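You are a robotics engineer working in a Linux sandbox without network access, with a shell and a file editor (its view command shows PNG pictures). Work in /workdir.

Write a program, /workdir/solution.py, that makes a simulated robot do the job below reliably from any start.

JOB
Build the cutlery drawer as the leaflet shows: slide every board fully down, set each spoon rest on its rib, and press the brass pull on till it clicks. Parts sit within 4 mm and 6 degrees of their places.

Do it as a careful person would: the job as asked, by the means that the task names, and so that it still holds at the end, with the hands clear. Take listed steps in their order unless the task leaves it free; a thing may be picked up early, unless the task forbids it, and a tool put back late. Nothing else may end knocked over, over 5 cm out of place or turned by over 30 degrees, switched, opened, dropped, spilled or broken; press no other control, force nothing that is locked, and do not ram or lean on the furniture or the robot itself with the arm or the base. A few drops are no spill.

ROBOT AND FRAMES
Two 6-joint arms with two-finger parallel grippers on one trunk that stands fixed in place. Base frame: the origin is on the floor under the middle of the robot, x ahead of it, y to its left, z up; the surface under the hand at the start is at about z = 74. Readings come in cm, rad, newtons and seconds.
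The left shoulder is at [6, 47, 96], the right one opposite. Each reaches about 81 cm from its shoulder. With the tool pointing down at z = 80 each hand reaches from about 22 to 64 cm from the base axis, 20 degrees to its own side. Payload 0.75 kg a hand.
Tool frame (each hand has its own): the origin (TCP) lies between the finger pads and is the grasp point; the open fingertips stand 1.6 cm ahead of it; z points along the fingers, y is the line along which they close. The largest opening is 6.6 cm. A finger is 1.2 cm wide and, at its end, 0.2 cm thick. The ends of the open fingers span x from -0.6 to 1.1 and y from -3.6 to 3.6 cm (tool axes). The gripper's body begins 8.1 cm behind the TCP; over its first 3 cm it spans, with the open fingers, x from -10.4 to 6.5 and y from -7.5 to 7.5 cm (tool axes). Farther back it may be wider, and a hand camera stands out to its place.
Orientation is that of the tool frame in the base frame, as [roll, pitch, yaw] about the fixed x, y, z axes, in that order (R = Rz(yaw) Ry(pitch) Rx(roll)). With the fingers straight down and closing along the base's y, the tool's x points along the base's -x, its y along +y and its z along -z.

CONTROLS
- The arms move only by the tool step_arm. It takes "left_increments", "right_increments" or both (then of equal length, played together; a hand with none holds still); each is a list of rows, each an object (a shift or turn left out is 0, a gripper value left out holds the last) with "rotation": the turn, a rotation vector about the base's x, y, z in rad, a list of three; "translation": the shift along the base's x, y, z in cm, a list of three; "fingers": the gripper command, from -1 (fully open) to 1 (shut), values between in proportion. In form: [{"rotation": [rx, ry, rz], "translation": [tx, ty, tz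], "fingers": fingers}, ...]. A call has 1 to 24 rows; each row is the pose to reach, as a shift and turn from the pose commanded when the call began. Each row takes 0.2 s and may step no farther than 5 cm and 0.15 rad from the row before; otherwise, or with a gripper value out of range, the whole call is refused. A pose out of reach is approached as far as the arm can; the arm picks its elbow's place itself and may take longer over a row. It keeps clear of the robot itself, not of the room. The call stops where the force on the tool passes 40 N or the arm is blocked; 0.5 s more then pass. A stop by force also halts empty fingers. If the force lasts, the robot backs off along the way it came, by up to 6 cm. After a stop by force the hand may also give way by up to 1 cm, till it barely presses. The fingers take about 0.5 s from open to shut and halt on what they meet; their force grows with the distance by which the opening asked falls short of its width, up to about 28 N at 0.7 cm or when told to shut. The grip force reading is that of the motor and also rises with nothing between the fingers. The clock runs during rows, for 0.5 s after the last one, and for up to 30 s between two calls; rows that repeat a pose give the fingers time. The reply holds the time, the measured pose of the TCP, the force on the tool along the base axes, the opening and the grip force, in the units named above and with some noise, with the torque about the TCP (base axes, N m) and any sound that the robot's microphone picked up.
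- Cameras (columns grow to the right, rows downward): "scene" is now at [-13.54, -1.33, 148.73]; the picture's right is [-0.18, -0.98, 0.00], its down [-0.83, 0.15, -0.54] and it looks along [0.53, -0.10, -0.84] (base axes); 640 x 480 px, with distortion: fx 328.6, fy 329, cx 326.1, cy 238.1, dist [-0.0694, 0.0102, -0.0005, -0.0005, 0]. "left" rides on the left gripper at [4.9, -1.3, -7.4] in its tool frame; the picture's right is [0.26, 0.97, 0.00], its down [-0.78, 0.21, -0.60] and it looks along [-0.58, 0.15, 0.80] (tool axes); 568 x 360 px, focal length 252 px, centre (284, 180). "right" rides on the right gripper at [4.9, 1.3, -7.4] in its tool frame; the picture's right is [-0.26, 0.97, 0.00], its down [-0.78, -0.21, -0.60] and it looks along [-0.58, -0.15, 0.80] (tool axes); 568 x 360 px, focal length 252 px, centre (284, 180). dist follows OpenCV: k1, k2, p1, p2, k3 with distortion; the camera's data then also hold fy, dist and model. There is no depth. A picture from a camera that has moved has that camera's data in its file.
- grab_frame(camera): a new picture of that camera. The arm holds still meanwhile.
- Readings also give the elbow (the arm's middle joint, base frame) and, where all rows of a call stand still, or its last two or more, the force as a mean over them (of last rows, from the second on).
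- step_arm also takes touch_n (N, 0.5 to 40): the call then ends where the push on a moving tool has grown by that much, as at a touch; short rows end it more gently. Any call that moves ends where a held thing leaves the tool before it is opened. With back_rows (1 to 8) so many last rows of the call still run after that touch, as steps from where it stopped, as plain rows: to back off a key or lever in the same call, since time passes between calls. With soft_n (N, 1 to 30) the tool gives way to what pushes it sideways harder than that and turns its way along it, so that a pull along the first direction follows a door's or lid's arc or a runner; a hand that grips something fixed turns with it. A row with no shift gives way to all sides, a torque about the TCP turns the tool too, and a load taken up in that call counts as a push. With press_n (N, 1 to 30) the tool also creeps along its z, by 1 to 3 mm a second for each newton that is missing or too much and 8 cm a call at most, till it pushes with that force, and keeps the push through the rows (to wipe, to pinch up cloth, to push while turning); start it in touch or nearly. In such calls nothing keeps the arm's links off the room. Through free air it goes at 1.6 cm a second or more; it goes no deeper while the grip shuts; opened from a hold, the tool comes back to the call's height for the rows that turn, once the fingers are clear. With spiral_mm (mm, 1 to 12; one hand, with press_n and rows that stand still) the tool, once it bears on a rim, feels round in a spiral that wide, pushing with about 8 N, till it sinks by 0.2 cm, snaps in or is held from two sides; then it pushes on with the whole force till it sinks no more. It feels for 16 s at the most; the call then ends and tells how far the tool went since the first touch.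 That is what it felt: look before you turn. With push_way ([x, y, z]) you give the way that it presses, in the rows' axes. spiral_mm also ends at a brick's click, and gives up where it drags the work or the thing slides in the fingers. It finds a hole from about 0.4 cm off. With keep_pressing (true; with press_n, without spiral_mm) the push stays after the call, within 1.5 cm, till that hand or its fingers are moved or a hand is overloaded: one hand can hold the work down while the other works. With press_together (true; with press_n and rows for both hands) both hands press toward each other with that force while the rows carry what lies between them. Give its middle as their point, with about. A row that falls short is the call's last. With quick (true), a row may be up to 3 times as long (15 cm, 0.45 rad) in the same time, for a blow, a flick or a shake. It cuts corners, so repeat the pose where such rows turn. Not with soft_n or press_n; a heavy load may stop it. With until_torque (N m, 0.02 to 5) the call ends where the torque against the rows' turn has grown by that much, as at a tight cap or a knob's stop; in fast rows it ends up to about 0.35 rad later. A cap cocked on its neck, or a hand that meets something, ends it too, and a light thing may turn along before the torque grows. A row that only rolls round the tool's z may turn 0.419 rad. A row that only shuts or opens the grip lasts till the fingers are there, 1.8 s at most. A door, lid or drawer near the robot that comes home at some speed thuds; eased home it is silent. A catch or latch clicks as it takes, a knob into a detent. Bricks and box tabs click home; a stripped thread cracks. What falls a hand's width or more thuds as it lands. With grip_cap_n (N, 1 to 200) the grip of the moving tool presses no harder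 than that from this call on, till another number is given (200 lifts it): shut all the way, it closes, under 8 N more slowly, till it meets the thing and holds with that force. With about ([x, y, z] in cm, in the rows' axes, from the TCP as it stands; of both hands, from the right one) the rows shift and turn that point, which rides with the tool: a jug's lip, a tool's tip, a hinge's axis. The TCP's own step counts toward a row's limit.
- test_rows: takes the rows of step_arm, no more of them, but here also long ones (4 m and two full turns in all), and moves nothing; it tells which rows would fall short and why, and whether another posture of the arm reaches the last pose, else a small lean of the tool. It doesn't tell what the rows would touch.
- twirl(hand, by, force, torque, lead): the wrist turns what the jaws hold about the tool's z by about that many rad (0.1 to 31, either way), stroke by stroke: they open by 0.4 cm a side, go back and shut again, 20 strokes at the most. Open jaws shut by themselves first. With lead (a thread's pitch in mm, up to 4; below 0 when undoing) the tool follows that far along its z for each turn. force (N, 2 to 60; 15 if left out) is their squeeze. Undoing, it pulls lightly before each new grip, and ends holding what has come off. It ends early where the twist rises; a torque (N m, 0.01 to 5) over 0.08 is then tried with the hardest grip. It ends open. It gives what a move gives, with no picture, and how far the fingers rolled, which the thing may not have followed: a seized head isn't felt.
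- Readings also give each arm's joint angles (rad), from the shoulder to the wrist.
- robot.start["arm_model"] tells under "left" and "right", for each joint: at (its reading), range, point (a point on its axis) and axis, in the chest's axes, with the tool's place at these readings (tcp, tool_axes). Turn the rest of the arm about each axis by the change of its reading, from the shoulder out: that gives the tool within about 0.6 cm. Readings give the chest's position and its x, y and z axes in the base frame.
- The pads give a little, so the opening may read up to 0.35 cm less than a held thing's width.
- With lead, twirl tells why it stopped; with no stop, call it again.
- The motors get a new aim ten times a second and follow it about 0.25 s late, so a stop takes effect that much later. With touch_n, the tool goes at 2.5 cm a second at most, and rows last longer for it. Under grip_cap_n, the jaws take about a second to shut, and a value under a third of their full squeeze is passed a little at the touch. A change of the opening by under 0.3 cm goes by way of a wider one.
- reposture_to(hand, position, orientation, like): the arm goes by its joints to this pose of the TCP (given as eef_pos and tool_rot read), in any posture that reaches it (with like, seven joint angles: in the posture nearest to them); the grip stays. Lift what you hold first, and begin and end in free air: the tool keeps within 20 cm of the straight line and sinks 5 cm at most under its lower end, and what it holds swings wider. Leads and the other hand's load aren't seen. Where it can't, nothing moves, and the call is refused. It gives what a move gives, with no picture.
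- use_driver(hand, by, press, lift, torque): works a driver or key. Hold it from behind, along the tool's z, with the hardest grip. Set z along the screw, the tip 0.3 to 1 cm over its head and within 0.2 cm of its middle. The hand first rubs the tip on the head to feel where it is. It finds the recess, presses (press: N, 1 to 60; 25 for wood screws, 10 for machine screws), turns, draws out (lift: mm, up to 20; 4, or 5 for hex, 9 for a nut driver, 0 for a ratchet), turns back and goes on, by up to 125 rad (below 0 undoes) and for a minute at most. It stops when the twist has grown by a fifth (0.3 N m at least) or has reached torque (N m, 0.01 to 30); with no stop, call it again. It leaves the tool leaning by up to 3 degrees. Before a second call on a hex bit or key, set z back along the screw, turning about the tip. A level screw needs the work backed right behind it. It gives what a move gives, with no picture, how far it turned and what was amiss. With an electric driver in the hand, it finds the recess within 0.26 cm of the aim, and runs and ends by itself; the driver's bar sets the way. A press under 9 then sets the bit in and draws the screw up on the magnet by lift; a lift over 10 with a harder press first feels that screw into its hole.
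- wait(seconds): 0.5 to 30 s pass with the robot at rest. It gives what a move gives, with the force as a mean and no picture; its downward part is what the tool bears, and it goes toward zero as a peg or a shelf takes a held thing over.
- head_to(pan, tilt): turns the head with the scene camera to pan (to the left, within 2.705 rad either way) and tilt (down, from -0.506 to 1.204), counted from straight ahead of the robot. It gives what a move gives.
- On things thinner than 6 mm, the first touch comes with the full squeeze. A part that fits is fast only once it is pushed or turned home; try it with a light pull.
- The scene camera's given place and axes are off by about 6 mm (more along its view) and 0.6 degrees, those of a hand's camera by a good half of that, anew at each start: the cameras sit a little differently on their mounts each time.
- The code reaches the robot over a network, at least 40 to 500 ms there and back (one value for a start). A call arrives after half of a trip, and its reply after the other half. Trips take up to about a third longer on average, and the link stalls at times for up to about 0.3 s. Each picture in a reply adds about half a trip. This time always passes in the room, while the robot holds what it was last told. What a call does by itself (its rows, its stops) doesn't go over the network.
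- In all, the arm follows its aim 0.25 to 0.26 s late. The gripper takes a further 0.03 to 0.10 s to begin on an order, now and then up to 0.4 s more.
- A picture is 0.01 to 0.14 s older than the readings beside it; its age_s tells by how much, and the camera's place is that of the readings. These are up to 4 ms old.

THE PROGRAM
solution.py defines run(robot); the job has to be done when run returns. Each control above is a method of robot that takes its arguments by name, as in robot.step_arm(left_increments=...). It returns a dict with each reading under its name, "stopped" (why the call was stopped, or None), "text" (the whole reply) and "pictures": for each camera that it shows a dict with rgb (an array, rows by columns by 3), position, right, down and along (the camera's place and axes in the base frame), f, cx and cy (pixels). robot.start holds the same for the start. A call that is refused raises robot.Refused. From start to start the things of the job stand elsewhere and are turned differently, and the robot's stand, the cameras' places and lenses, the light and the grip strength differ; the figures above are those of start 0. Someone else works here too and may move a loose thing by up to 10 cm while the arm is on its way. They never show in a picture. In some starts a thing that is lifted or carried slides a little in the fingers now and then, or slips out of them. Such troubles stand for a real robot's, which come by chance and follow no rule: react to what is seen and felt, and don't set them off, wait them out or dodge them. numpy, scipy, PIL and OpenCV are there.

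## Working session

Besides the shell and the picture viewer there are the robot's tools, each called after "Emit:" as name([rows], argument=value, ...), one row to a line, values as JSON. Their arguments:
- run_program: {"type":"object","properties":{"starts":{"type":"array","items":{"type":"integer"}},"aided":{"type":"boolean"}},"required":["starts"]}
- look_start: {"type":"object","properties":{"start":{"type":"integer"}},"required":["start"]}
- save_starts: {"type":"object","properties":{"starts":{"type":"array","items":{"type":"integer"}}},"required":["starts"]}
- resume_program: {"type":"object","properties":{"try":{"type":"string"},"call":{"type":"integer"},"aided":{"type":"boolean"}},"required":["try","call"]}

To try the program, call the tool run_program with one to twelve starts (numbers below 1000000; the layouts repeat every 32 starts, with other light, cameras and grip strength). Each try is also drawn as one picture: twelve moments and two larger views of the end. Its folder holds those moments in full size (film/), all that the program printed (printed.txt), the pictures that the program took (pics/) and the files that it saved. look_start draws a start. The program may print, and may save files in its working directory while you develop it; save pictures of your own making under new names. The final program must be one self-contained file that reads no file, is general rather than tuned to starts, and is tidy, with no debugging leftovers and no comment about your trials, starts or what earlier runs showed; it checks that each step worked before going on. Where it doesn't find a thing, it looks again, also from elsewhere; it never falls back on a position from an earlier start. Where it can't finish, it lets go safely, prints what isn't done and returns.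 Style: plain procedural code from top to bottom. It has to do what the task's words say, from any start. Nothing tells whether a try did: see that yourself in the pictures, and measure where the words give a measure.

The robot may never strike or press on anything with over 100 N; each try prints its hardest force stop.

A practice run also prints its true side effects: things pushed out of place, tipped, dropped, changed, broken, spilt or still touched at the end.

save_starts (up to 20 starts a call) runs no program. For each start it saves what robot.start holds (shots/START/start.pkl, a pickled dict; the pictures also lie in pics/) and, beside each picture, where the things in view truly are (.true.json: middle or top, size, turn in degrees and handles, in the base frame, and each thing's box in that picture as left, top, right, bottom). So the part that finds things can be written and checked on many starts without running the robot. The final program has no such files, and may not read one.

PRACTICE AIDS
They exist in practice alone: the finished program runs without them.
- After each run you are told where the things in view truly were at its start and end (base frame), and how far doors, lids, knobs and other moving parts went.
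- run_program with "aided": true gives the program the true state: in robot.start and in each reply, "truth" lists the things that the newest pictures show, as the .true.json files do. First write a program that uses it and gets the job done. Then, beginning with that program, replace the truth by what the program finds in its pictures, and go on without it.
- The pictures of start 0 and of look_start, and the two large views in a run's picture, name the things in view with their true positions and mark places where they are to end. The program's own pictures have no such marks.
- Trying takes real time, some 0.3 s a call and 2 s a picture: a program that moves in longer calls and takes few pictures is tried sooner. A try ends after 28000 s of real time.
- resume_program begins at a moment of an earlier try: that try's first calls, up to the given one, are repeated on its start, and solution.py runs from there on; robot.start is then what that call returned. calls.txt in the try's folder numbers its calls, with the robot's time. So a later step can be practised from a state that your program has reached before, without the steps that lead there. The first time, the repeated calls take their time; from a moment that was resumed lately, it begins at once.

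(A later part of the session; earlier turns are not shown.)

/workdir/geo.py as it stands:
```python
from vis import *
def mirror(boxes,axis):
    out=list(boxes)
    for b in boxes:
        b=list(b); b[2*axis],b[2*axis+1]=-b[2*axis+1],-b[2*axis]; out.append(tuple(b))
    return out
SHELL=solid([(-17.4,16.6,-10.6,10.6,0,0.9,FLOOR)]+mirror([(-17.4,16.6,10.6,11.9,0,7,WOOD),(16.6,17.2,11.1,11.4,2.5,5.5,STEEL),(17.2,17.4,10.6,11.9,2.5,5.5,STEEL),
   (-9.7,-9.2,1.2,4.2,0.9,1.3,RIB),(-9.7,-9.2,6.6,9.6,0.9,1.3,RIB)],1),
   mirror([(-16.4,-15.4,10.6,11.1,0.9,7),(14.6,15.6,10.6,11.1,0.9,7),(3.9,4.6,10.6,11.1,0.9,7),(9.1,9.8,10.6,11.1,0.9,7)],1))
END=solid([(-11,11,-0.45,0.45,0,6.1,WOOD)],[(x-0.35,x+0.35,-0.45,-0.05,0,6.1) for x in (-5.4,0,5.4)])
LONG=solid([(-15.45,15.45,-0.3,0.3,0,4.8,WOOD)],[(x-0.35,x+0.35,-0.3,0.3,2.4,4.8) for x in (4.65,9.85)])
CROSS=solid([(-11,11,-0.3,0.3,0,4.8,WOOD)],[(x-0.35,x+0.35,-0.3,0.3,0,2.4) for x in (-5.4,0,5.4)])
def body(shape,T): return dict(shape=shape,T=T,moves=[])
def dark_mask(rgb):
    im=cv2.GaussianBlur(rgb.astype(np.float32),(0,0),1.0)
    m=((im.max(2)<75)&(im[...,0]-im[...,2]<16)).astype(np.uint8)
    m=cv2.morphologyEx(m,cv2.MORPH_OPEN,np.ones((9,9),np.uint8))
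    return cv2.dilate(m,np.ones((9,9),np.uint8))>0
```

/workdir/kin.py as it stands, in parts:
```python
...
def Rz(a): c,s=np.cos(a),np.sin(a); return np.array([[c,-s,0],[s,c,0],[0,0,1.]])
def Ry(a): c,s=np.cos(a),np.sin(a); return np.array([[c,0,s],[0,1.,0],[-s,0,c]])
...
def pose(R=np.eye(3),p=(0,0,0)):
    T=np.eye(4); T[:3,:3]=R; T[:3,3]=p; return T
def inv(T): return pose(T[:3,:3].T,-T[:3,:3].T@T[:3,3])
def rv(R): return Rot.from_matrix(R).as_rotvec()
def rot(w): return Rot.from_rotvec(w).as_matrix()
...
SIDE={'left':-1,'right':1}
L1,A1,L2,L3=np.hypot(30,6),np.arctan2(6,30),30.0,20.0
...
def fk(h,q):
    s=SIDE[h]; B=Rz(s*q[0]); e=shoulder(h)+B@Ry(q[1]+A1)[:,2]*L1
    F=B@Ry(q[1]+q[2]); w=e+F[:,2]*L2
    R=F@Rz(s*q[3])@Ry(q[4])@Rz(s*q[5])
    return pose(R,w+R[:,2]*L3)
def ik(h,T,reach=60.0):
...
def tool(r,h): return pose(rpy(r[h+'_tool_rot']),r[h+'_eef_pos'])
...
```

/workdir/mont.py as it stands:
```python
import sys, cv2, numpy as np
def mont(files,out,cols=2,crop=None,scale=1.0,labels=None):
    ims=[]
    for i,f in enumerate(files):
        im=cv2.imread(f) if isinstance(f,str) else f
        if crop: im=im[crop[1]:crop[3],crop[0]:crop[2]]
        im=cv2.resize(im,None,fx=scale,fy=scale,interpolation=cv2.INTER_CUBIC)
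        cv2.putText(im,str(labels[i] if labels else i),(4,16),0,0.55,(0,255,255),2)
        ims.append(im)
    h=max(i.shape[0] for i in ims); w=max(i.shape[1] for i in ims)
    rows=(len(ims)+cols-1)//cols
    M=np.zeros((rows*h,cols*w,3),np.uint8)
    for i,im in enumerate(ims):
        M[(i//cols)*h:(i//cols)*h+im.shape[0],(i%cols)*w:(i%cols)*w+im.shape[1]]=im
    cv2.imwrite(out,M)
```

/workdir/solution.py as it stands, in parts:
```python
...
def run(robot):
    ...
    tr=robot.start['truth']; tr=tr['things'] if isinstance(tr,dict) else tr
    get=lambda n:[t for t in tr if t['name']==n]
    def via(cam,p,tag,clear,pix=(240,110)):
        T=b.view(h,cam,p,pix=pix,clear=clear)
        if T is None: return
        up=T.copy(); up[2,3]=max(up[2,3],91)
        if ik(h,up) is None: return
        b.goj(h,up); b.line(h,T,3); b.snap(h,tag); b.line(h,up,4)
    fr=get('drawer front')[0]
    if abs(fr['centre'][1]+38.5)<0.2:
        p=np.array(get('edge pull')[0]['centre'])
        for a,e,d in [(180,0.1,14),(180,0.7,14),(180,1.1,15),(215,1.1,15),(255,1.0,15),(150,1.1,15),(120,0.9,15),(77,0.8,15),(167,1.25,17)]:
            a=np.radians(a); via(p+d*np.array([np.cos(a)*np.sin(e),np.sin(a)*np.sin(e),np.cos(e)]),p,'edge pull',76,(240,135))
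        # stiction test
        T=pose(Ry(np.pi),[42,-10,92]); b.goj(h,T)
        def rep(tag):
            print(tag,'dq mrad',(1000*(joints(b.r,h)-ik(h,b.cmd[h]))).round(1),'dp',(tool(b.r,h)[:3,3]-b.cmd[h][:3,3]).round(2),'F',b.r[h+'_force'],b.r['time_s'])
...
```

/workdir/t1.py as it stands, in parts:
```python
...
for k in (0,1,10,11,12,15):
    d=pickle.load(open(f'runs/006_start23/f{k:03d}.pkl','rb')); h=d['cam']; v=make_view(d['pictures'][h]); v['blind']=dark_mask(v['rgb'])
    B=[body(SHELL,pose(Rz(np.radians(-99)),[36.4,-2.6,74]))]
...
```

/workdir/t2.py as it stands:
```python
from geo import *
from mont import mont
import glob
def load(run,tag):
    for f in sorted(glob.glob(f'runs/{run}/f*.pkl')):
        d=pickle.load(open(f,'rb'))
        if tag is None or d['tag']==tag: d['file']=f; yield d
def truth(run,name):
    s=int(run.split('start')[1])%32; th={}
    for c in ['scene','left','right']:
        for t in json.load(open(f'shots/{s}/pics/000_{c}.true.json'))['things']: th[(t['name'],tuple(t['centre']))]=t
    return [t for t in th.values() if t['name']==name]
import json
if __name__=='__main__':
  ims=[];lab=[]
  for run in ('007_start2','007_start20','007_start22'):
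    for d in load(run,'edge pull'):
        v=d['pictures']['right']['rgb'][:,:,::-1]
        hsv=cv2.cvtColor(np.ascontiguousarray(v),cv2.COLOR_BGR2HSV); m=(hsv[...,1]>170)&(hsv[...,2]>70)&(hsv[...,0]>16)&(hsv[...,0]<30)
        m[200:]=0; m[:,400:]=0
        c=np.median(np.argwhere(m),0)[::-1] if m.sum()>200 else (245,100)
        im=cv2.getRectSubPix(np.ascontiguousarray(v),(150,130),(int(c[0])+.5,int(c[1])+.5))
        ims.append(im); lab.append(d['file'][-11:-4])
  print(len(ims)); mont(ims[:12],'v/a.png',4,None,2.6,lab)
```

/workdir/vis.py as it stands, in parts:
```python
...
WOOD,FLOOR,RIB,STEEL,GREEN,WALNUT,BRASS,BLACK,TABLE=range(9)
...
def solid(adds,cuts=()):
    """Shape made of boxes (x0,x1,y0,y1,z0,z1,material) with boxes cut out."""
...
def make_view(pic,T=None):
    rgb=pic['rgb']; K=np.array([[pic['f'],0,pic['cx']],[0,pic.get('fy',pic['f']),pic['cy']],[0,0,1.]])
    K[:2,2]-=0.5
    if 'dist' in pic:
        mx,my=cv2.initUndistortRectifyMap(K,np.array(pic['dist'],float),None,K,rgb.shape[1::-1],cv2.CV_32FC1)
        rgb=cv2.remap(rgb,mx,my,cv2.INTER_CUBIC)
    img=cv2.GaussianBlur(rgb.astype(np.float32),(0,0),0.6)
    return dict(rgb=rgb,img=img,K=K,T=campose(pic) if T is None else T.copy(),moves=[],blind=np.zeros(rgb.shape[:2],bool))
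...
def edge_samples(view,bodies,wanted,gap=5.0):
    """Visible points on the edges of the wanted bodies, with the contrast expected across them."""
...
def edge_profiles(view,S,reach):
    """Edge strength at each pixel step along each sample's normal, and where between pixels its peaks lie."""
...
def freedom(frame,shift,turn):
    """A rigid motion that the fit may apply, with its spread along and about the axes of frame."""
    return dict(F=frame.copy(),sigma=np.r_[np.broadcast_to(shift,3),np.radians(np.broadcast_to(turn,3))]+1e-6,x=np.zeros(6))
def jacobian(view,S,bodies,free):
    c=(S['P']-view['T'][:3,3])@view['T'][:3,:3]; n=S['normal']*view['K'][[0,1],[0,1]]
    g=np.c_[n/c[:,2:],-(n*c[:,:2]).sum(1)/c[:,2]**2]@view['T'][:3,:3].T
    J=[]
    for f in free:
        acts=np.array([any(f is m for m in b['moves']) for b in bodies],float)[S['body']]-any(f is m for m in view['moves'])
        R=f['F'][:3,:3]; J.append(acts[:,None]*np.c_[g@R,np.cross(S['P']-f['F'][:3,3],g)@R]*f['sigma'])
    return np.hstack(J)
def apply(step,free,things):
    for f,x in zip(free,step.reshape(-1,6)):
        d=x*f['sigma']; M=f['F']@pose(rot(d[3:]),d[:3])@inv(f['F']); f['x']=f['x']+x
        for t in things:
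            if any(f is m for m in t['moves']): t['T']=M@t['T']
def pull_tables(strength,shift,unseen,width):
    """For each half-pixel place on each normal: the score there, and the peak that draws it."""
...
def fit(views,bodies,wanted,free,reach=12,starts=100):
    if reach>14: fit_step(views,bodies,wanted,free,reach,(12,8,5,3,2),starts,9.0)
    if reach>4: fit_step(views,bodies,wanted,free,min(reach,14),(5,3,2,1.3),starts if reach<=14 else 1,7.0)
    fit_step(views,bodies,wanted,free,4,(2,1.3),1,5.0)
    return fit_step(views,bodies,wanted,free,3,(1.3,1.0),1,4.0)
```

View /workdir/v/a.png

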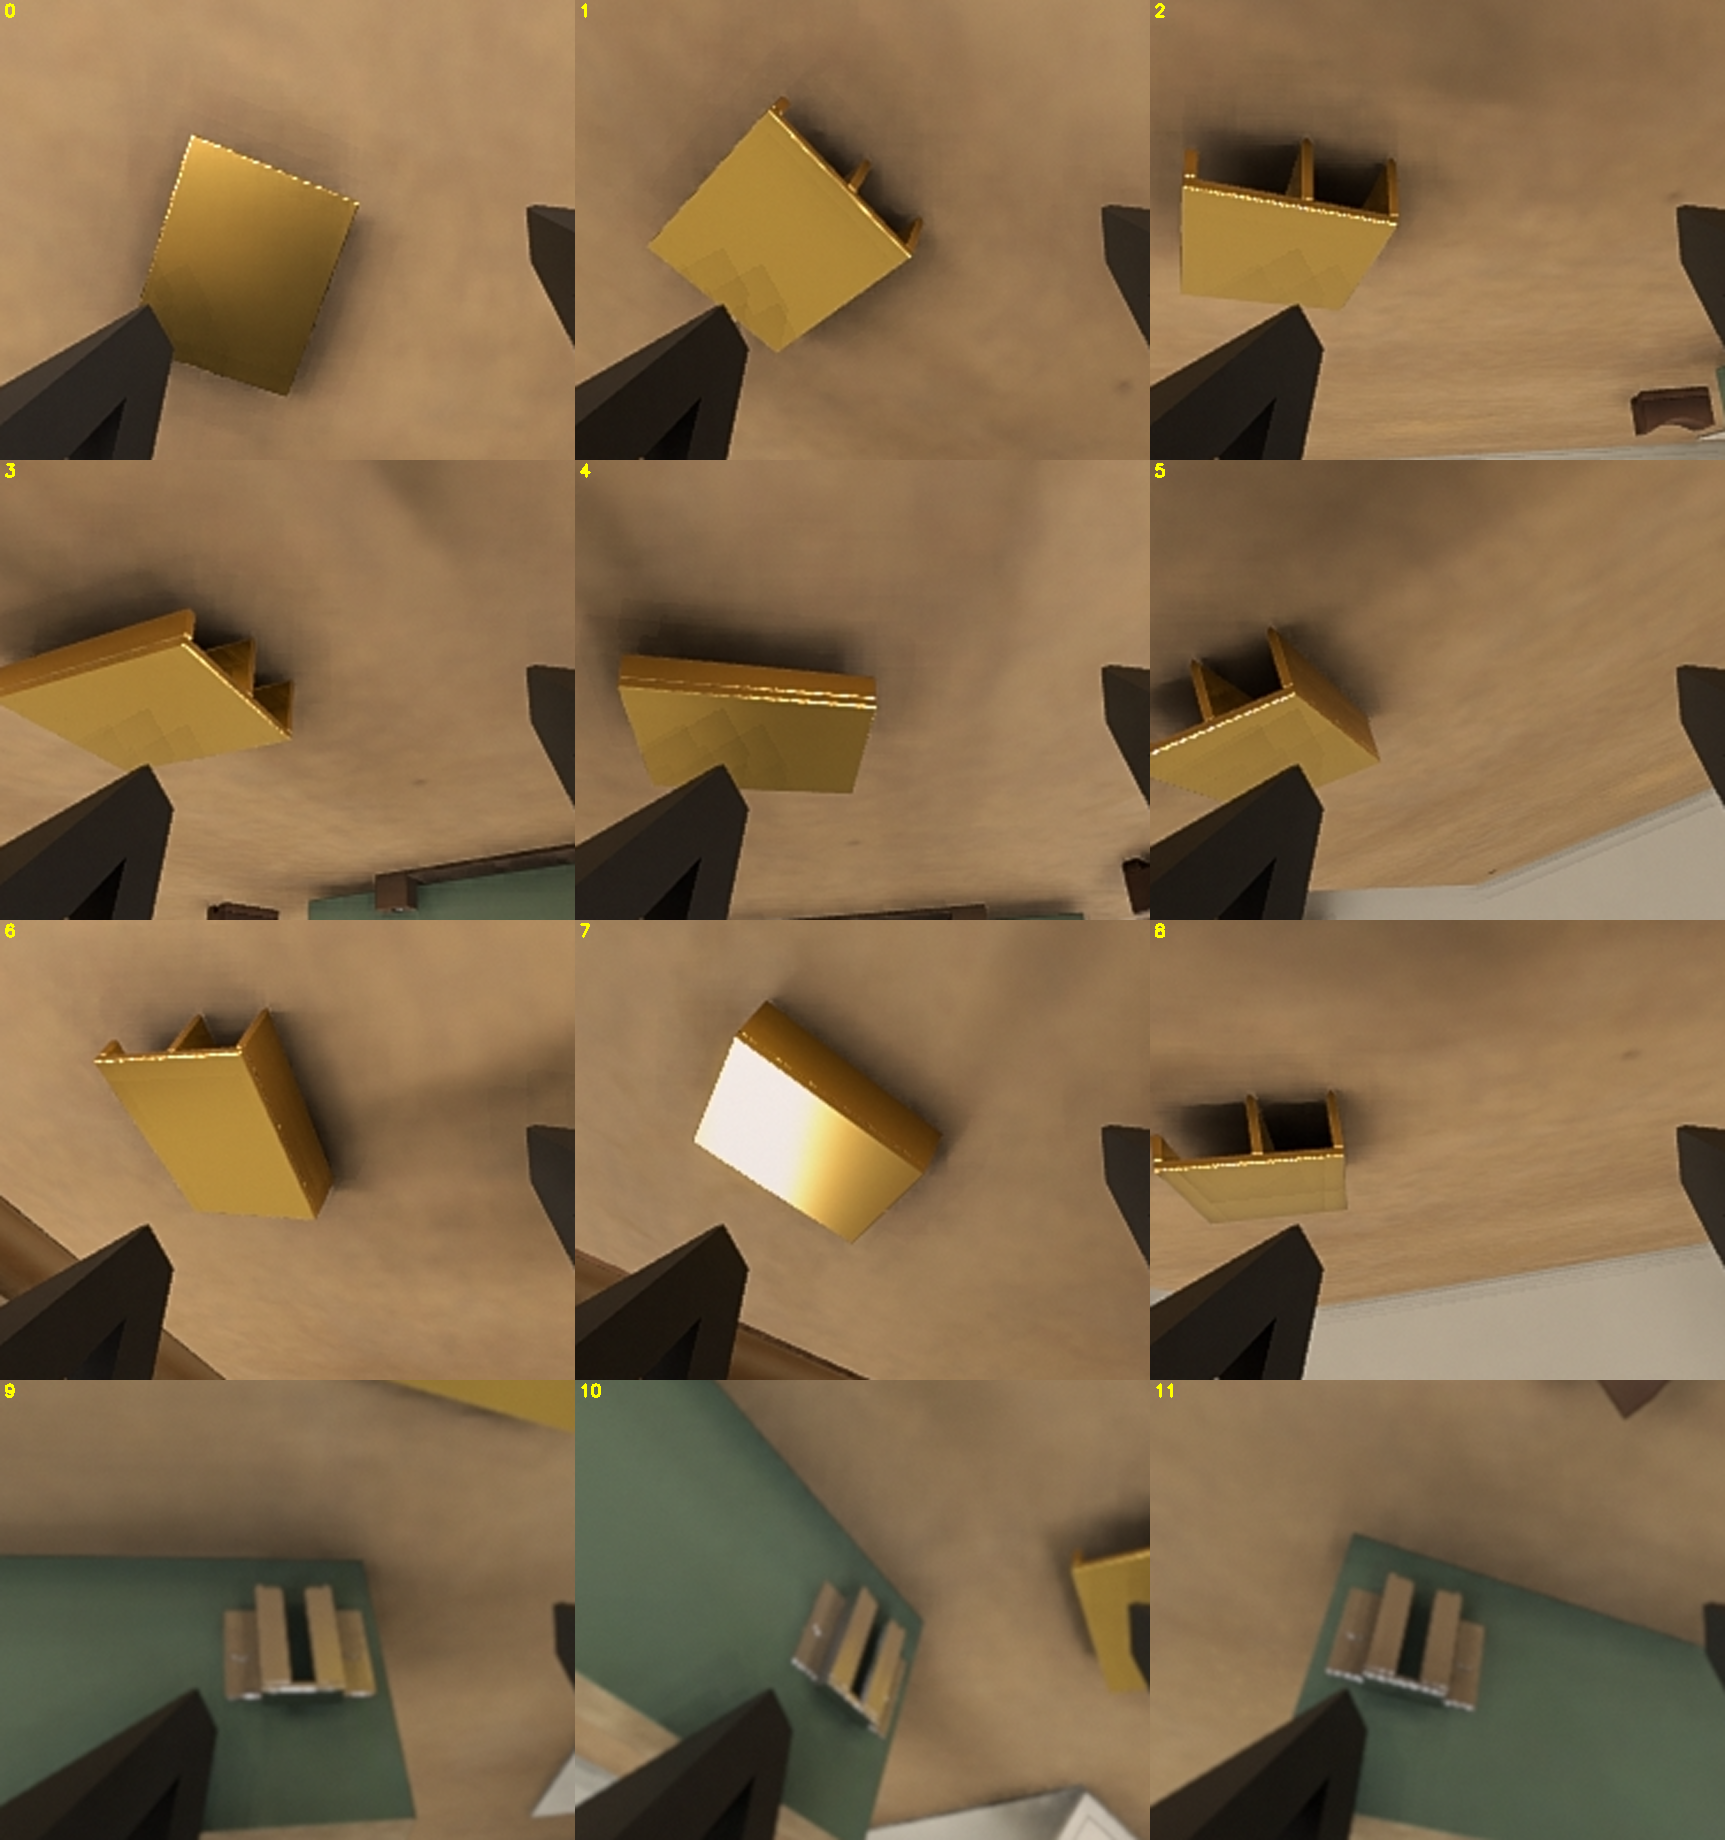

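```bash
cd /workdir
cat > cal.py <<'E'
from t2 import *
P0=dict(x1=16.7,wi=10.7,gd=11.11,fl=0.9,ga0=-16.3,ga1=-15.3,gb0=14.6,gb1=15.6,gc0=4.1,gc1=4.8,gd0=9.1,gd1=9.8,rx0=-9.7,rx1=-9.2,rz=1.3,ra0=1.2,ra1=4.2,rb0=6.6,rb1=9.6,
  n0=11.15,n1=11.45,h0=10.72,h1=11.88,hx=17.25,tz0=2.5,tz1=5.5,
  eg0=5.05,eg1=5.75,egm=0.35,egd=-0.1,et=0.45,
  ls0=4.3,ls1=5.0,ls2=9.5,ls3=10.2,lsz=2.4,lt=0.3,
  cg0=5.05,cg1=5.75,cgm=0.35,csz=2.4,ct=0.3,
  ft=0.75,rec=2.7,recz=8.15,ch0=10.4,ch1=12.2,cs0=11.0,cs1=11.6,cy=1.35,cz0=1.4,cz1=5.2,fl0=9.7,fl1=12.9,fy=0.85,fz0=1.9,
  Lx=7.6,Lb0=5.8,Lz=2.2,Ly0=-10.2,Ly1=10.4,Rx=6.6,Rb0=4.8,Rz=2.21,Ry0=-7.0,Ry1=6.6,
  pl0=-1.75,pl1=-0.2,pl2=0.05,pl3=1.75,pz=1.35,pzl=0.8)
def shapes(p):
    globals().update({'_'+k:v for k,v in p.items()}); S={}
    S['shell']=solid([(-17.4,_x1,-_wi,_wi,0,_fl,FLOOR)]+mirror([(-17.4,_x1,_wi,11.9,0,7,WOOD),(_x1,_hx,_n0,_n1,_tz0,_tz1,STEEL),(_hx,17.4,_h0,_h1,_tz0,_tz1,STEEL),
      (_rx0,_rx1,_ra0,_ra1,_fl,_rz,RIB),(_rx0,_rx1,_rb0,_rb1,_fl,_rz,RIB)],1),
      mirror([(a,b,_wi,_gd,_fl,7) for a,b in ((_ga0,_ga1),(_gb0,_gb1),(_gc0,_gc1),(_gd0,_gd1))],1))
    S['end']=solid([(-11,11,-_et,_et,0,6.1,WOOD)],[(a,b,-_et,_egd,0,6.1) for a,b in ((_eg0,_eg1),(-_eg1,-_eg0),(-_egm,_egm))])
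    S['long']=solid([(-15.45,15.45,-_lt,_lt,0,4.8,WOOD)],[(a,b,-_lt,_lt,_lsz,4.8) for a,b in ((_ls0,_ls1),(_ls2,_ls3))])
    S['cross']=solid([(-11,11,-_ct,_ct,0,4.8,WOOD)],[(a,b,-_ct,_ct,0,_csz) for a,b in ((_cg0,_cg1),(-_cg1,-_cg0),(-_cgm,_cgm))])
    S['front']=solid([(-13.4,13.4,-_ft,_ft,0,8.4,GREEN)]+mirror([(_fl0,_fl1,_ft,_fy,_fz0,_cz1,STEEL),(_ch0,_ch1,_ft,_cy,_cz0,_cz1,STEEL)],0),[(-_rec,_rec,-_ft,_ft,_recz,8.4)]+mirror([(_cs0,_cs1,_ft,_cy,_cz0,_cz1)],0))
    S['front']['cuts']=S['front']['cuts'][1:]
    S['rackL']=solid([(-_Lx,_Lx,_Ly0,_Ly1,0,0.6,WALNUT)]+mirror([(_Lb0,_Lx,_Ly0,_Ly1,0.6,_Lz,WALNUT)],0))
    S['rackR']=solid([(-_Rx,_Rx,_Ry0,_Ry1,0,0.6,WALNUT)]+mirror([(_Rb0,_Rx,_Ry0,_Ry1,0.6,_Rz,WALNUT)],0))
    S['pull']=solid([(-2,2,-2.5,2.5,_pz,1.6,BRASS),(-2,_pl0,-2.5,2.5,0,_pz,BRASS),(_pl1,_pl2,-2.5,2.5,0,_pz,BRASS),(_pl3,2,-2.5,2.5,_pzl,_pz,BRASS)])
    return S
def world(run,S):
    B=[]; add=lambda k,T:B.append(dict(shape=S[k],T=T,moves=[],kind=k))
    t=truth(run,'drawer shell')[0]; add('shell',pose(Rz(np.radians(t['yaw'])),t['centre'][:2]+[74]))
    for n,k in (('grooved end board','end'),('long divider','long'),('cross divider','cross')):
        for t in truth(run,n): add(k,pose(np.eye(3),t['centre'][:2]+[74.6]))
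    x=B[-1]['T'][0,3]
    t=truth(run,'drawer front')[0]; add('front',pose(Rz(np.radians(t['yaw']+90)),t['centre'][:2]+[t['foot_top_z'][0]])@pose(np.eye(3),[0,-0.3,0]))
    t=truth(run,'edge pull')[0]; add('pull',pose(Rz(np.radians(t['yaw'])),t['centre'][:2]+[t['foot_top_z'][0]]))
    add('rackL',pose(np.eye(3),[x-3,28.5,74])); add('rackR',pose(np.eye(3),[x,-34.2,74]))
    return B
if __name__=='__main__':
    p=dict(P0)
    if os.path.exists('cal.json'): p.update(json.load(open('cal.json')))
    keys=list(p); S=shapes(p)
    runs=['006_start23','007_start2','007_start20','007_start22','008_start25','008_start3']
    W={r:world(r,S) for r in runs}; V=[]; free=[]
    for r in runs:
        for b in W[r]:
            k=b['kind']
            f=freedom(b['T'],[.05,.05,.01] if k=='shell' else [.01,.01,.01] if k[:4]=='rack' else [.05,.05,.02],[.01,.01,.4] if k in('shell','pull') else 0.01 if k[:4]=='rack' else [.7,.05,.3]); b['moves']=[f]; free.append(f)
        for d in load(r,None):
            if d['tag'] in('park','fingers'): continue
            h=d['cam']; v=make_view(d['pictures'][h]); v['blind']=dark_mask(v['rgb']); del v['rgb']
            f=freedom(tool(d,h),0.7,3); v['moves']=[f]; v['run']=r; v['file']=d['file']; v['h']=h; v['Tr']=tool(d,h); v['C0']=v['T'].copy(); v['cmd']=d['cmd'][h]
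            want=[i for i,b in enumerate(W[r]) if b['kind'][:4]!='rack']
            res=fit([v],W[r],[want],[f],30,200)
            if res['share']>0.33 and res['count']>25: V.append(v); free.append(f)
            else: print('drop',d['file'],res['share'],res['count'])
    idx={id(f):i for i,f in enumerate(free)}; n=6*len(free)
    for it,wd in enumerate([4,3,3,2,2,1.5,1.5,1,1,1]):
        S=shapes(p); dS={}
        for k in keys:
            q=dict(p); q[k]+=0.0004; S2=shapes(q)
            for s in S:
                if S2[s]['edges'].shape!=S[s]['edges'].shape: print('topology',k); continue
                dd=(S2[s]['edges']-S[s]['edges'])/0.0004
                if np.abs(dd).max()>0 and np.abs(dd).max()<2: dS.setdefault(s,[]).append((keys.index(k),dd.mean(1)))
        A=np.zeros((n+len(keys),)*2); g=np.zeros(n+len(keys)); tot=cnt=0
        for v in V:
            B=W[v['run']]
            for b in B: b['shape']=S[b['kind']]
            E=edge_samples(v,B,range(len(B)),4.0); fl=v['moves']+[b['moves'][0] for b in B]
            J=jacobian(v,E,B,fl); R=int(2*wd+1); sc,aim,_=pull_tables(*edge_profiles(v,E,R),wd); w=sc[:,2*R]; r=aim[:,2*R]
            Jp=np.zeros((len(w),len(keys)))
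            for i,b in enumerate(B):
                m=E['body']==i; f=b['moves'][0]; gr=(J[m,6*(i+1):6*(i+1)+3]/f['sigma'][:3])
                for k,dd in dS.get(b['kind'],[]): Jp[m,k]=(gr*dd[E['edge'][m]]).sum(1)
            cols=np.r_[np.concatenate([6*idx[id(f)]+np.arange(6) for f in fl]),n+np.arange(len(keys))]; JJ=np.c_[J,Jp]
            A[np.ix_(cols,cols)]+=JJ.T@(JJ*w[:,None])/wd**2; g[cols]+=JJ.T@(w*r)/wd**2; tot+=w.sum(); cnt+=len(w); v['share']=w.mean()
        A[np.arange(n),np.arange(n)]+=1; g[:n]-=np.concatenate([f['x'] for f in free]); A[n+np.arange(len(keys)),n+np.arange(len(keys))]+=25
        x=np.linalg.solve(A,g)*1.3
        apply(x[:n],free,V+[b for r in runs for b in W[r]])
        for k,dx in zip(keys,x[n:]): p[k]+=dx
        print(it,tot/cnt)
    sd=np.sqrt(np.diag(np.linalg.inv(A))[n:])
    print(' '.join(f'{k}={p[k]:.3f}({s*1000:.0f})' for k,s in zip(keys,sd)))
    json.dump(p,open('cal.json','w'))
    pickle.dump(dict(V=[{k:v[k] for k in('T','C0','Tr','cmd','h','run','file','share')} for v in V],W={r:[(b['kind'],b['T']) for b in W[r]] for r in runs}),open('cal.pkl','wb'))
E
time python3 cal.py && python3 cal.py | tail -2
```

```text
drop runs/006_start23/f020.pkl 0.26445764 5.5536103
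drop runs/008_start25/f002.pkl 0.22804378 31.013954
drop runs/008_start25/f003.pkl 0.098874025 16.808584
drop runs/008_start25/f004.pkl 0.27085212 39.81526
drop runs/008_start25/f005.pkl 0.043437153 4.604338
drop runs/008_start25/f008.pkl 0.036793068 3.4217553
0 0.68663347
1 0.7025243
2 0.7201935
3 0.6914264
4 0.69689935
5 0.66708606
6 0.67003065
7 0.61839646
8 0.62176794
9 0.6213267
x1=16.810(5) wi=10.661(1) gd=11.183(3) fl=0.881(3) ga0=-16.421(4) ga1=-15.454(4) gb0=14.858(6) gb1=15.818(6) gc0=3.603(5) gc1=4.260(5) gd0=9.134(5) gd1=9.787(5) rx0=-9.638(3) rx1=-9.050(3) rz=1.468(5) ra0=1.136(6) ra1=4.351(6) rb0=6.629(7) rb1=9.867(12) n0=11.168(15) n1=11.407(22) h0=10.664(11) h1=11.932(22) hx=17.353(9) tz0=2.248(34) tz1=5.299(19) eg0=5.130(5) eg1=5.797(5) egm=0.332(4) egd=-0.054(5) et=0.458(1) ls0=3.863(8) ls1=4.514(8) ls2=9.384(8) ls3=10.037(8) lsz=2.423(13) lt=0.315(1) cg0=5.131(10) cg1=5.792(14) cgm=0.326(7) csz=2.444(15) ct=0.311(1) ft=0.750(2) rec=2.568(7) recz=8.098(5) ch0=10.266(12) ch1=12.178(13) cs0=10.944(13) cs1=11.497(12) cy=1.338(10) cz0=1.912(37) cz1=5.177(17) fl0=9.882(17) fl1=13.014(16) fy=0.843(15) fz0=2.228(43) Lx=7.605(10) Lb0=6.247(6) Lz=2.312(11) Ly0=-9.564(11) Ly1=10.447(13) Rx=6.666(14) Rb0=5.201(8) Rz=2.027(13) Ry0=-6.743(15) Ry1=6.052(11) pl0=-1.783(23) pl1=-0.156(26) pl2=-0.042(25) pl3=1.769(23) pz=1.575(16) pzl=0.899(34)
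9 0.62581027
x1=16.806(5) wi=10.660(1) gd=11.183(3) fl=0.882(3) ga0=-16.423(4) ga1=-15.456(4) gb0=14.852(6) gb1=15.813(6) gc0=3.598(5) gc1=4.254(5) gd0=9.129(5) gd1=9.782(5) rx0=-9.643(3) rx1=-9.052(3) rz=1.467(5) ra0=1.137(6) ra1=4.351(7) rb0=6.630(7) rb1=9.865(12) n0=11.178(16) n1=11.419(22) h0=10.602(10) h1=11.951(22) hx=17.315(9) tz0=2.286(33) tz1=5.279(19) eg0=5.128(5) eg1=5.794(5) egm=0.332(4) egd=-0.054(5) et=0.458(1) ls0=3.876(8) ls1=4.526(8) ls2=9.394(8) ls3=10.048(8) lsz=2.426(13) lt=0.315(1) cg0=5.131(10) cg1=5.790(14) cgm=0.326(7) csz=2.444(14) ct=0.311(1) ft=0.751(1) rec=2.569(7) recz=8.099(5) ch0=10.257(12) ch1=12.183(13) cs0=10.938(13) cs1=11.495(12) cy=1.342(10) cz0=1.912(39) cz1=5.163(17) fl0=9.941(16) fl1=13.018(15) fy=0.823(15) fz0=2.203(44) Lx=7.737(11) Lb0=6.521(4) Lz=2.022(9) Ly0=-9.541(11) Ly1=10.453(13) Rx=6.773(15) Rb0=5.495(6) Rz=2.026(11) Ry0=-6.743(15) Ry1=6.048(11) pl0=-1.988(9) pl1=-0.047(24) pl2=-0.034(25) pl3=1.998(8) pz=1.592(9) pzl=0.912(27)
real	1m53.455s
user	2m42.580s
sys	0m4.232s
```

```bash
cd /workdir
cat > t3.py <<'E'
from kin import *
from scipy.optimize import least_squares
D=pickle.load(open('cal.pkl','rb'))
def torque(h,q):
    # rough gravity torque per joint: point masses
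    def U(q):
        s=SIDE[h]; B=Rz(s*q[0]); e=(B@Ry(q[1]+A1)[:,2]*L1)[2]; w=e+(B@Ry(q[1]+q[2]))[2,2]*L2; T=fk(h,q)
        return 9.81*0.01*(0.8*e*0.68+0.5*(e+0.35*(w-e))+0.4*(e+0.85*(w-e))+0.12*(w+4*T[2,2])+0.7*(w+9*T[2,2]+1.0*T[2,0]))
    return np.array([(U(q+1e-4*np.eye(6)[i])-U(q))/1e-4 for i in range(6)])
for run in ['006_start23','007_start2','007_start20','007_start22']:
  for h in SIDE:
    V=[v for v in D['V'] if v['run']==run and v['h']==h]
    M0=inv(V[0]['Tr'])@V[0]['C0']; Q=[ik(h,v['Tr'],60.58) for v in V]
    ok=[i for i in range(len(V)) if Q[i] is not None]; V=[V[i] for i in ok]; Q=np.array([Q[i] for i in ok])
    tq=np.array([torque(h,q) for q in Q]); dirn=np.sign(np.diff(Q,axis=0,prepend=Q[:1]))
    def res(x,mode):
        out=[]
        for v,q,t,dn in zip(V,Q,tq,dirn):
            dq=x[:6].copy()
            if mode>=1: dq+=-x[12:18]*t
            if mode>=2: dq+=-x[18:24]*np.where([1,0,0,1,0,1],dn,0)
            if mode>=3: dq+=x[24:30]*(q-Q.mean(0))
            E=inv(fk(h,q+dq)@M0@pose(rot(x[9:12]),x[6:9]))@v['T']; E=M0@E@inv(M0)
            out+= [E[:3,3]*10, np.degrees(rv(E[:3,:3]))*3]
        return np.r_[np.concatenate(out),x[:6]*5,x[6:9]*3,x[9:12]*200,x[12:]*20]
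    print(run,h,len(V))
    raw=np.array([np.r_[(inv(v['Tr'])@v['T']@inv(M0))[:3,3],np.degrees(rv((inv(v['Tr'])@v['T']@inv(M0))[:3,:3]))] for v in V]); print('  raw mean',raw.mean(0).round(2),'sd',raw.std(0).round(2))
    for mode in (0,1,2):
        r=least_squares(res,np.zeros(30),args=(mode,),loss='soft_l1',f_scale=2); e=r.fun[:6*len(V)].reshape(-1,6)
        print('  ',mode,'mad mm',(1.48*np.median(np.abs(e[:,:3]),0)).round(1),'deg',(1.48*np.median(np.abs(e[:,3:]),0)/3).round(2),'off',(r.x[:6]*1000).round(),'mnt',r.x[6:9].round(2),'k',(r.x[12:18]*1000).round(),'bl',(r.x[18:24]*1000).round())
E
python3 t3.py; python3 -c "
from t2 import *
ims=[];lab=[]
for d in load('007_start20','fingers'):
    h=d['cam']; ims.append(np.ascontiguousarray((255*(d['pictures'][h]['rgb'][:,:,::-1]/255)**0.6).astype(np.uint8))); lab.append(h+str(d[h+'_gripper_width']))
print(lab); k=[0,7,2,9,5,12]; mont([ims[i] for i in k],'v/a.png',2,None,1.5,[lab[i] for i in k])"
```

```text
006_start23 left 10
  raw mean [ 0.06 -0.06 -0.32 -0.32 -1.77  0.82] sd [0.29 0.19 0.17 1.44 0.99 0.11]
   0 mad mm [1.3 1.5 0.7] deg [0.21 0.25 0.21] off [  9. -19.  26.  -1. -42.  -8.] mnt [ 0.28 -0.04 -0.28] k [0. 0. 0. 0. 0. 0.] bl [0. 0. 0. 0. 0. 0.]
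   1 mad mm [1.4 1.2 0.7] deg [0.16 0.32 0.16] off [  9. -27.  14.  -1. -42.  -7.] mnt [ 0.28 -0.07 -0.2 ] k [ 0.  1.  4. 12. -0. 16.] bl [0. 0. 0. 0. 0. 0.]
   2 mad mm [1.2 1.2 0.6] deg [0.19 0.29 0.21] off [  8. -29.  12.  -2. -38.  -7.] mnt [ 0.27 -0.09 -0.11] k [ 0.  1.  4. 12.  7. 18.] bl [-2.  0.  0.  0.  0. -1.]
006_start23 right 12
  raw mean [ 0.37 -0.19 -0.26 -0.68  0.5   3.19] sd [0.34 0.22 0.13 1.02 1.39 0.17]
   0 mad mm [1.3 1.9 1.3] deg [0.11 0.16 0.14] off [-10.   9. -19.   3.  37.  46.] mnt [-0.1  -0.1  -0.19] k [0. 0. 0. 0. 0. 0.] bl [0. 0. 0. 0. 0. 0.]
   1 mad mm [1.5 1.2 0.8] deg [0.29 0.21 0.12] off [-10.  20. -21.   3.  40.  46.] mnt [-0.09 -0.09 -0.23] k [  0.  -1.   1. -24.  19.   4.] bl [0. 0. 0. 0. 0. 0.]
   2 mad mm [1.6 1.2 0.7] deg [0.33 0.23 0.17] off [-10.  20. -22.   3.  41.  46.] mnt [-0.07 -0.1  -0.22] k [ -0.  -1.   1. -24.  23.   7.] bl [-1. -0.  0. -1.  0. -1.]
007_start2 left 24
  raw mean [ 0.45 -0.01 -0.12 -0.    0.33  0.7 ] sd [0.16 0.15 0.11 0.69 0.23 0.24]
   0 mad mm [0.8 1.1 0.6] deg [0.1  0.14 0.14] off [ -2.  -1.   2.  -5.  -0. -12.] mnt [ 0.02 -0.23 -0.35] k [0. 0. 0. 0. 0. 0.] bl [0. 0. 0. 0. 0. 0.]
   1 mad mm [0.7 1.  0.7] deg [0.08 0.13 0.13] off [ -2.   4.   9.  -4.  -1. -12.] mnt [ 0.02 -0.17 -0.42] k [  0.  -0.  -2. -15.  -5.  27.] bl [0. 0. 0. 0. 0. 0.]
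   2 mad mm [0.6 1.1 0.7] deg [0.07 0.14 0.12] off [ -2.   4.   9.  -4.  -2. -12.] mnt [ 0.02 -0.17 -0.43] k [-0. -0. -2. -9. -6. 23.] bl [ 0.  0.  0. -1.  0. -1.]
007_start2 right 19
  raw mean [ 0.06 -0.2   0.17 -0.44 -0.44 -3.09] sd [0.31 0.22 0.1  1.42 1.46 0.37]
   0 mad mm [2.6 1.3 0.8] deg [0.21 0.18 0.2 ] off [ -2. -22.  32.  21. -38. -60.] mnt [-0.33 -0.27  0.32] k [0. 0. 0. 0. 0. 0.] bl [0. 0. 0. 0. 0. 0.]
   1 mad mm [2.  1.2 0.7] deg [0.3  0.19 0.19] off [ -2. -35.   7.  22. -38. -61.] mnt [-0.33 -0.33  0.39] k [ 0.  1.  7. 32. -2.  3.] bl [0. 0. 0. 0. 0. 0.]
   2 mad mm [1.9 0.7 0.7] deg [0.22 0.27 0.22] off [ -1. -38.  16.  22. -36. -60.] mnt [-0.36 -0.39  0.44] k [ 0.  1.  4. 44.  4.  1.] bl [-2.  0. -0. -3.  0. -1.]
007_start20 left 24
  raw mean [-0.46  0.54  0.14 -0.07  0.12 -2.86] sd [0.35 0.42 0.14 1.59 1.28 0.3 ]
   0 mad mm [1.1 1.8 1.7] deg [0.41 0.29 0.1 ] off [-15.   4. -18.  17.  42.  30.] mnt [0.33 0.25 0.71] k [0. 0. 0. 0. 0. 0.] bl [0. 0. 0. 0. 0. 0.]
   1 mad mm [0.8 1.5 0.9] deg [0.29 0.29 0.1 ] off [-15.  22.  -8.  18.  39.  29.] mnt [0.32 0.41 0.54] k [ 0. -1. -3. -6. -1. -5.] bl [0. 0. 0. 0. 0. 0.]
   2 mad mm [0.8 1.6 0.9] deg [0.3  0.28 0.11] off [-15.  22.  -9.  18.  39.  29.] mnt [0.32 0.42 0.53] k [-0. -1. -3. -1. -2. -6.] bl [ 1. -0.  0. -0.  0. -0.]
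007_start20 right 19
  raw mean [ 0.27  0.11  0.    0.8   0.52 -1.71] sd [0.11 0.15 0.13 1.04 1.09 0.53]
   0 mad mm [0.5 0.8 1. ] deg [0.14 0.17 0.08] off [ 10.  -1.   1. -30.  -3. -13.] mnt [ 0.08 -0.22 -0.18] k [0. 0. 0. 0. 0. 0.] bl [0. 0. 0. 0. 0. 0.]
   1 mad mm [0.4 0.8 1. ] deg [0.14 0.2  0.1 ] off [ 10.   4.   8. -30.  -3. -13.] mnt [ 0.08 -0.2  -0.21] k [ 0. -0. -2.  1. -3.  7.] bl [0. 0. 0. 0. 0. 0.]
   2 mad mm [0.4 0.8 1. ] deg [0.12 0.2  0.09] off [ 10.   4.   8. -30.  -3. -13.] mnt [ 0.07 -0.2  -0.2 ] k [ 0. -0. -2.  2. -2.  8.] bl [-1. -0. -0. -0.  0. -1.]
007_start22 left 24
  raw mean [-0.14  0.57  0.01 -0.79  0.57 -0.57] sd [0.43 0.32 0.17 2.06 1.95 0.7 ]
   0 mad mm [0.8 1.2 1.5] deg [0.37 0.13 0.2 ] off [  5.  14. -28. -41.  45.  26.] mnt [0.3  0.13 0.24] k [0. 0. 0. 0. 0. 0.] bl [0. 0. 0. 0. 0. 0.]
   1 mad mm [0.7 0.8 0.9] deg [0.2  0.19 0.2 ] off [  5.  30.  -5. -40.  44.  25.] mnt [0.31 0.2  0.13] k [ -0.  -1.  -7. -15.   2. -10.] bl [0. 0. 0. 0. 0. 0.]
   2 mad mm [0.8 0.7 0.9] deg [0.23 0.18 0.15] off [  5.  31.  -7. -40.  43.  25.] mnt [0.31 0.2  0.13] k [-0. -2. -6. -7.  2. -9.] bl [ 0. -0. -0. -1.  0. -1.]
007_start22 right 19
  raw mean [ 0.33 -0.31  0.11 -0.19  0.44  0.61] sd [0.42 0.35 0.12 1.15 1.04 0.14]
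   0 mad mm [0.9 1.4 0.7] deg [0.23 0.18 0.07] off [-11.   8.  -8.   2.  25.  -0.] mnt [-0.13 -0.15 -0.1 ] k [0. 0. 0. 0. 0. 0.] bl [0. 0. 0. 0. 0. 0.]
   1 mad mm [1.1 1.2 0.9] deg [0.24 0.21 0.07] off [-11.   8.  10.   2.  28.  -0.] mnt [-0.13 -0.15 -0.09] k [  0.   0.  -6. -15.  14. -14.] bl [0. 0. 0. 0. 0. 0.]
   2 mad mm [1.1 1.2 0.9] deg [0.22 0.28 0.11] off [-11.   7.  12.   2.  28.   0.] mnt [-0.14 -0.17 -0.09] k [ -0.   0.  -7.  -8.  15. -10.] bl [-0.  0.  0. -1.  0. -1.]
['left6.58', 'left5.01', 'left3.29', 'left2.3', 'left1.28', 'left0.59', 'left0.02', 'right6.61', 'right4.98', 'right3.31', 'right2.28', 'right1.34', 'right0.61', 'right0.0']
```

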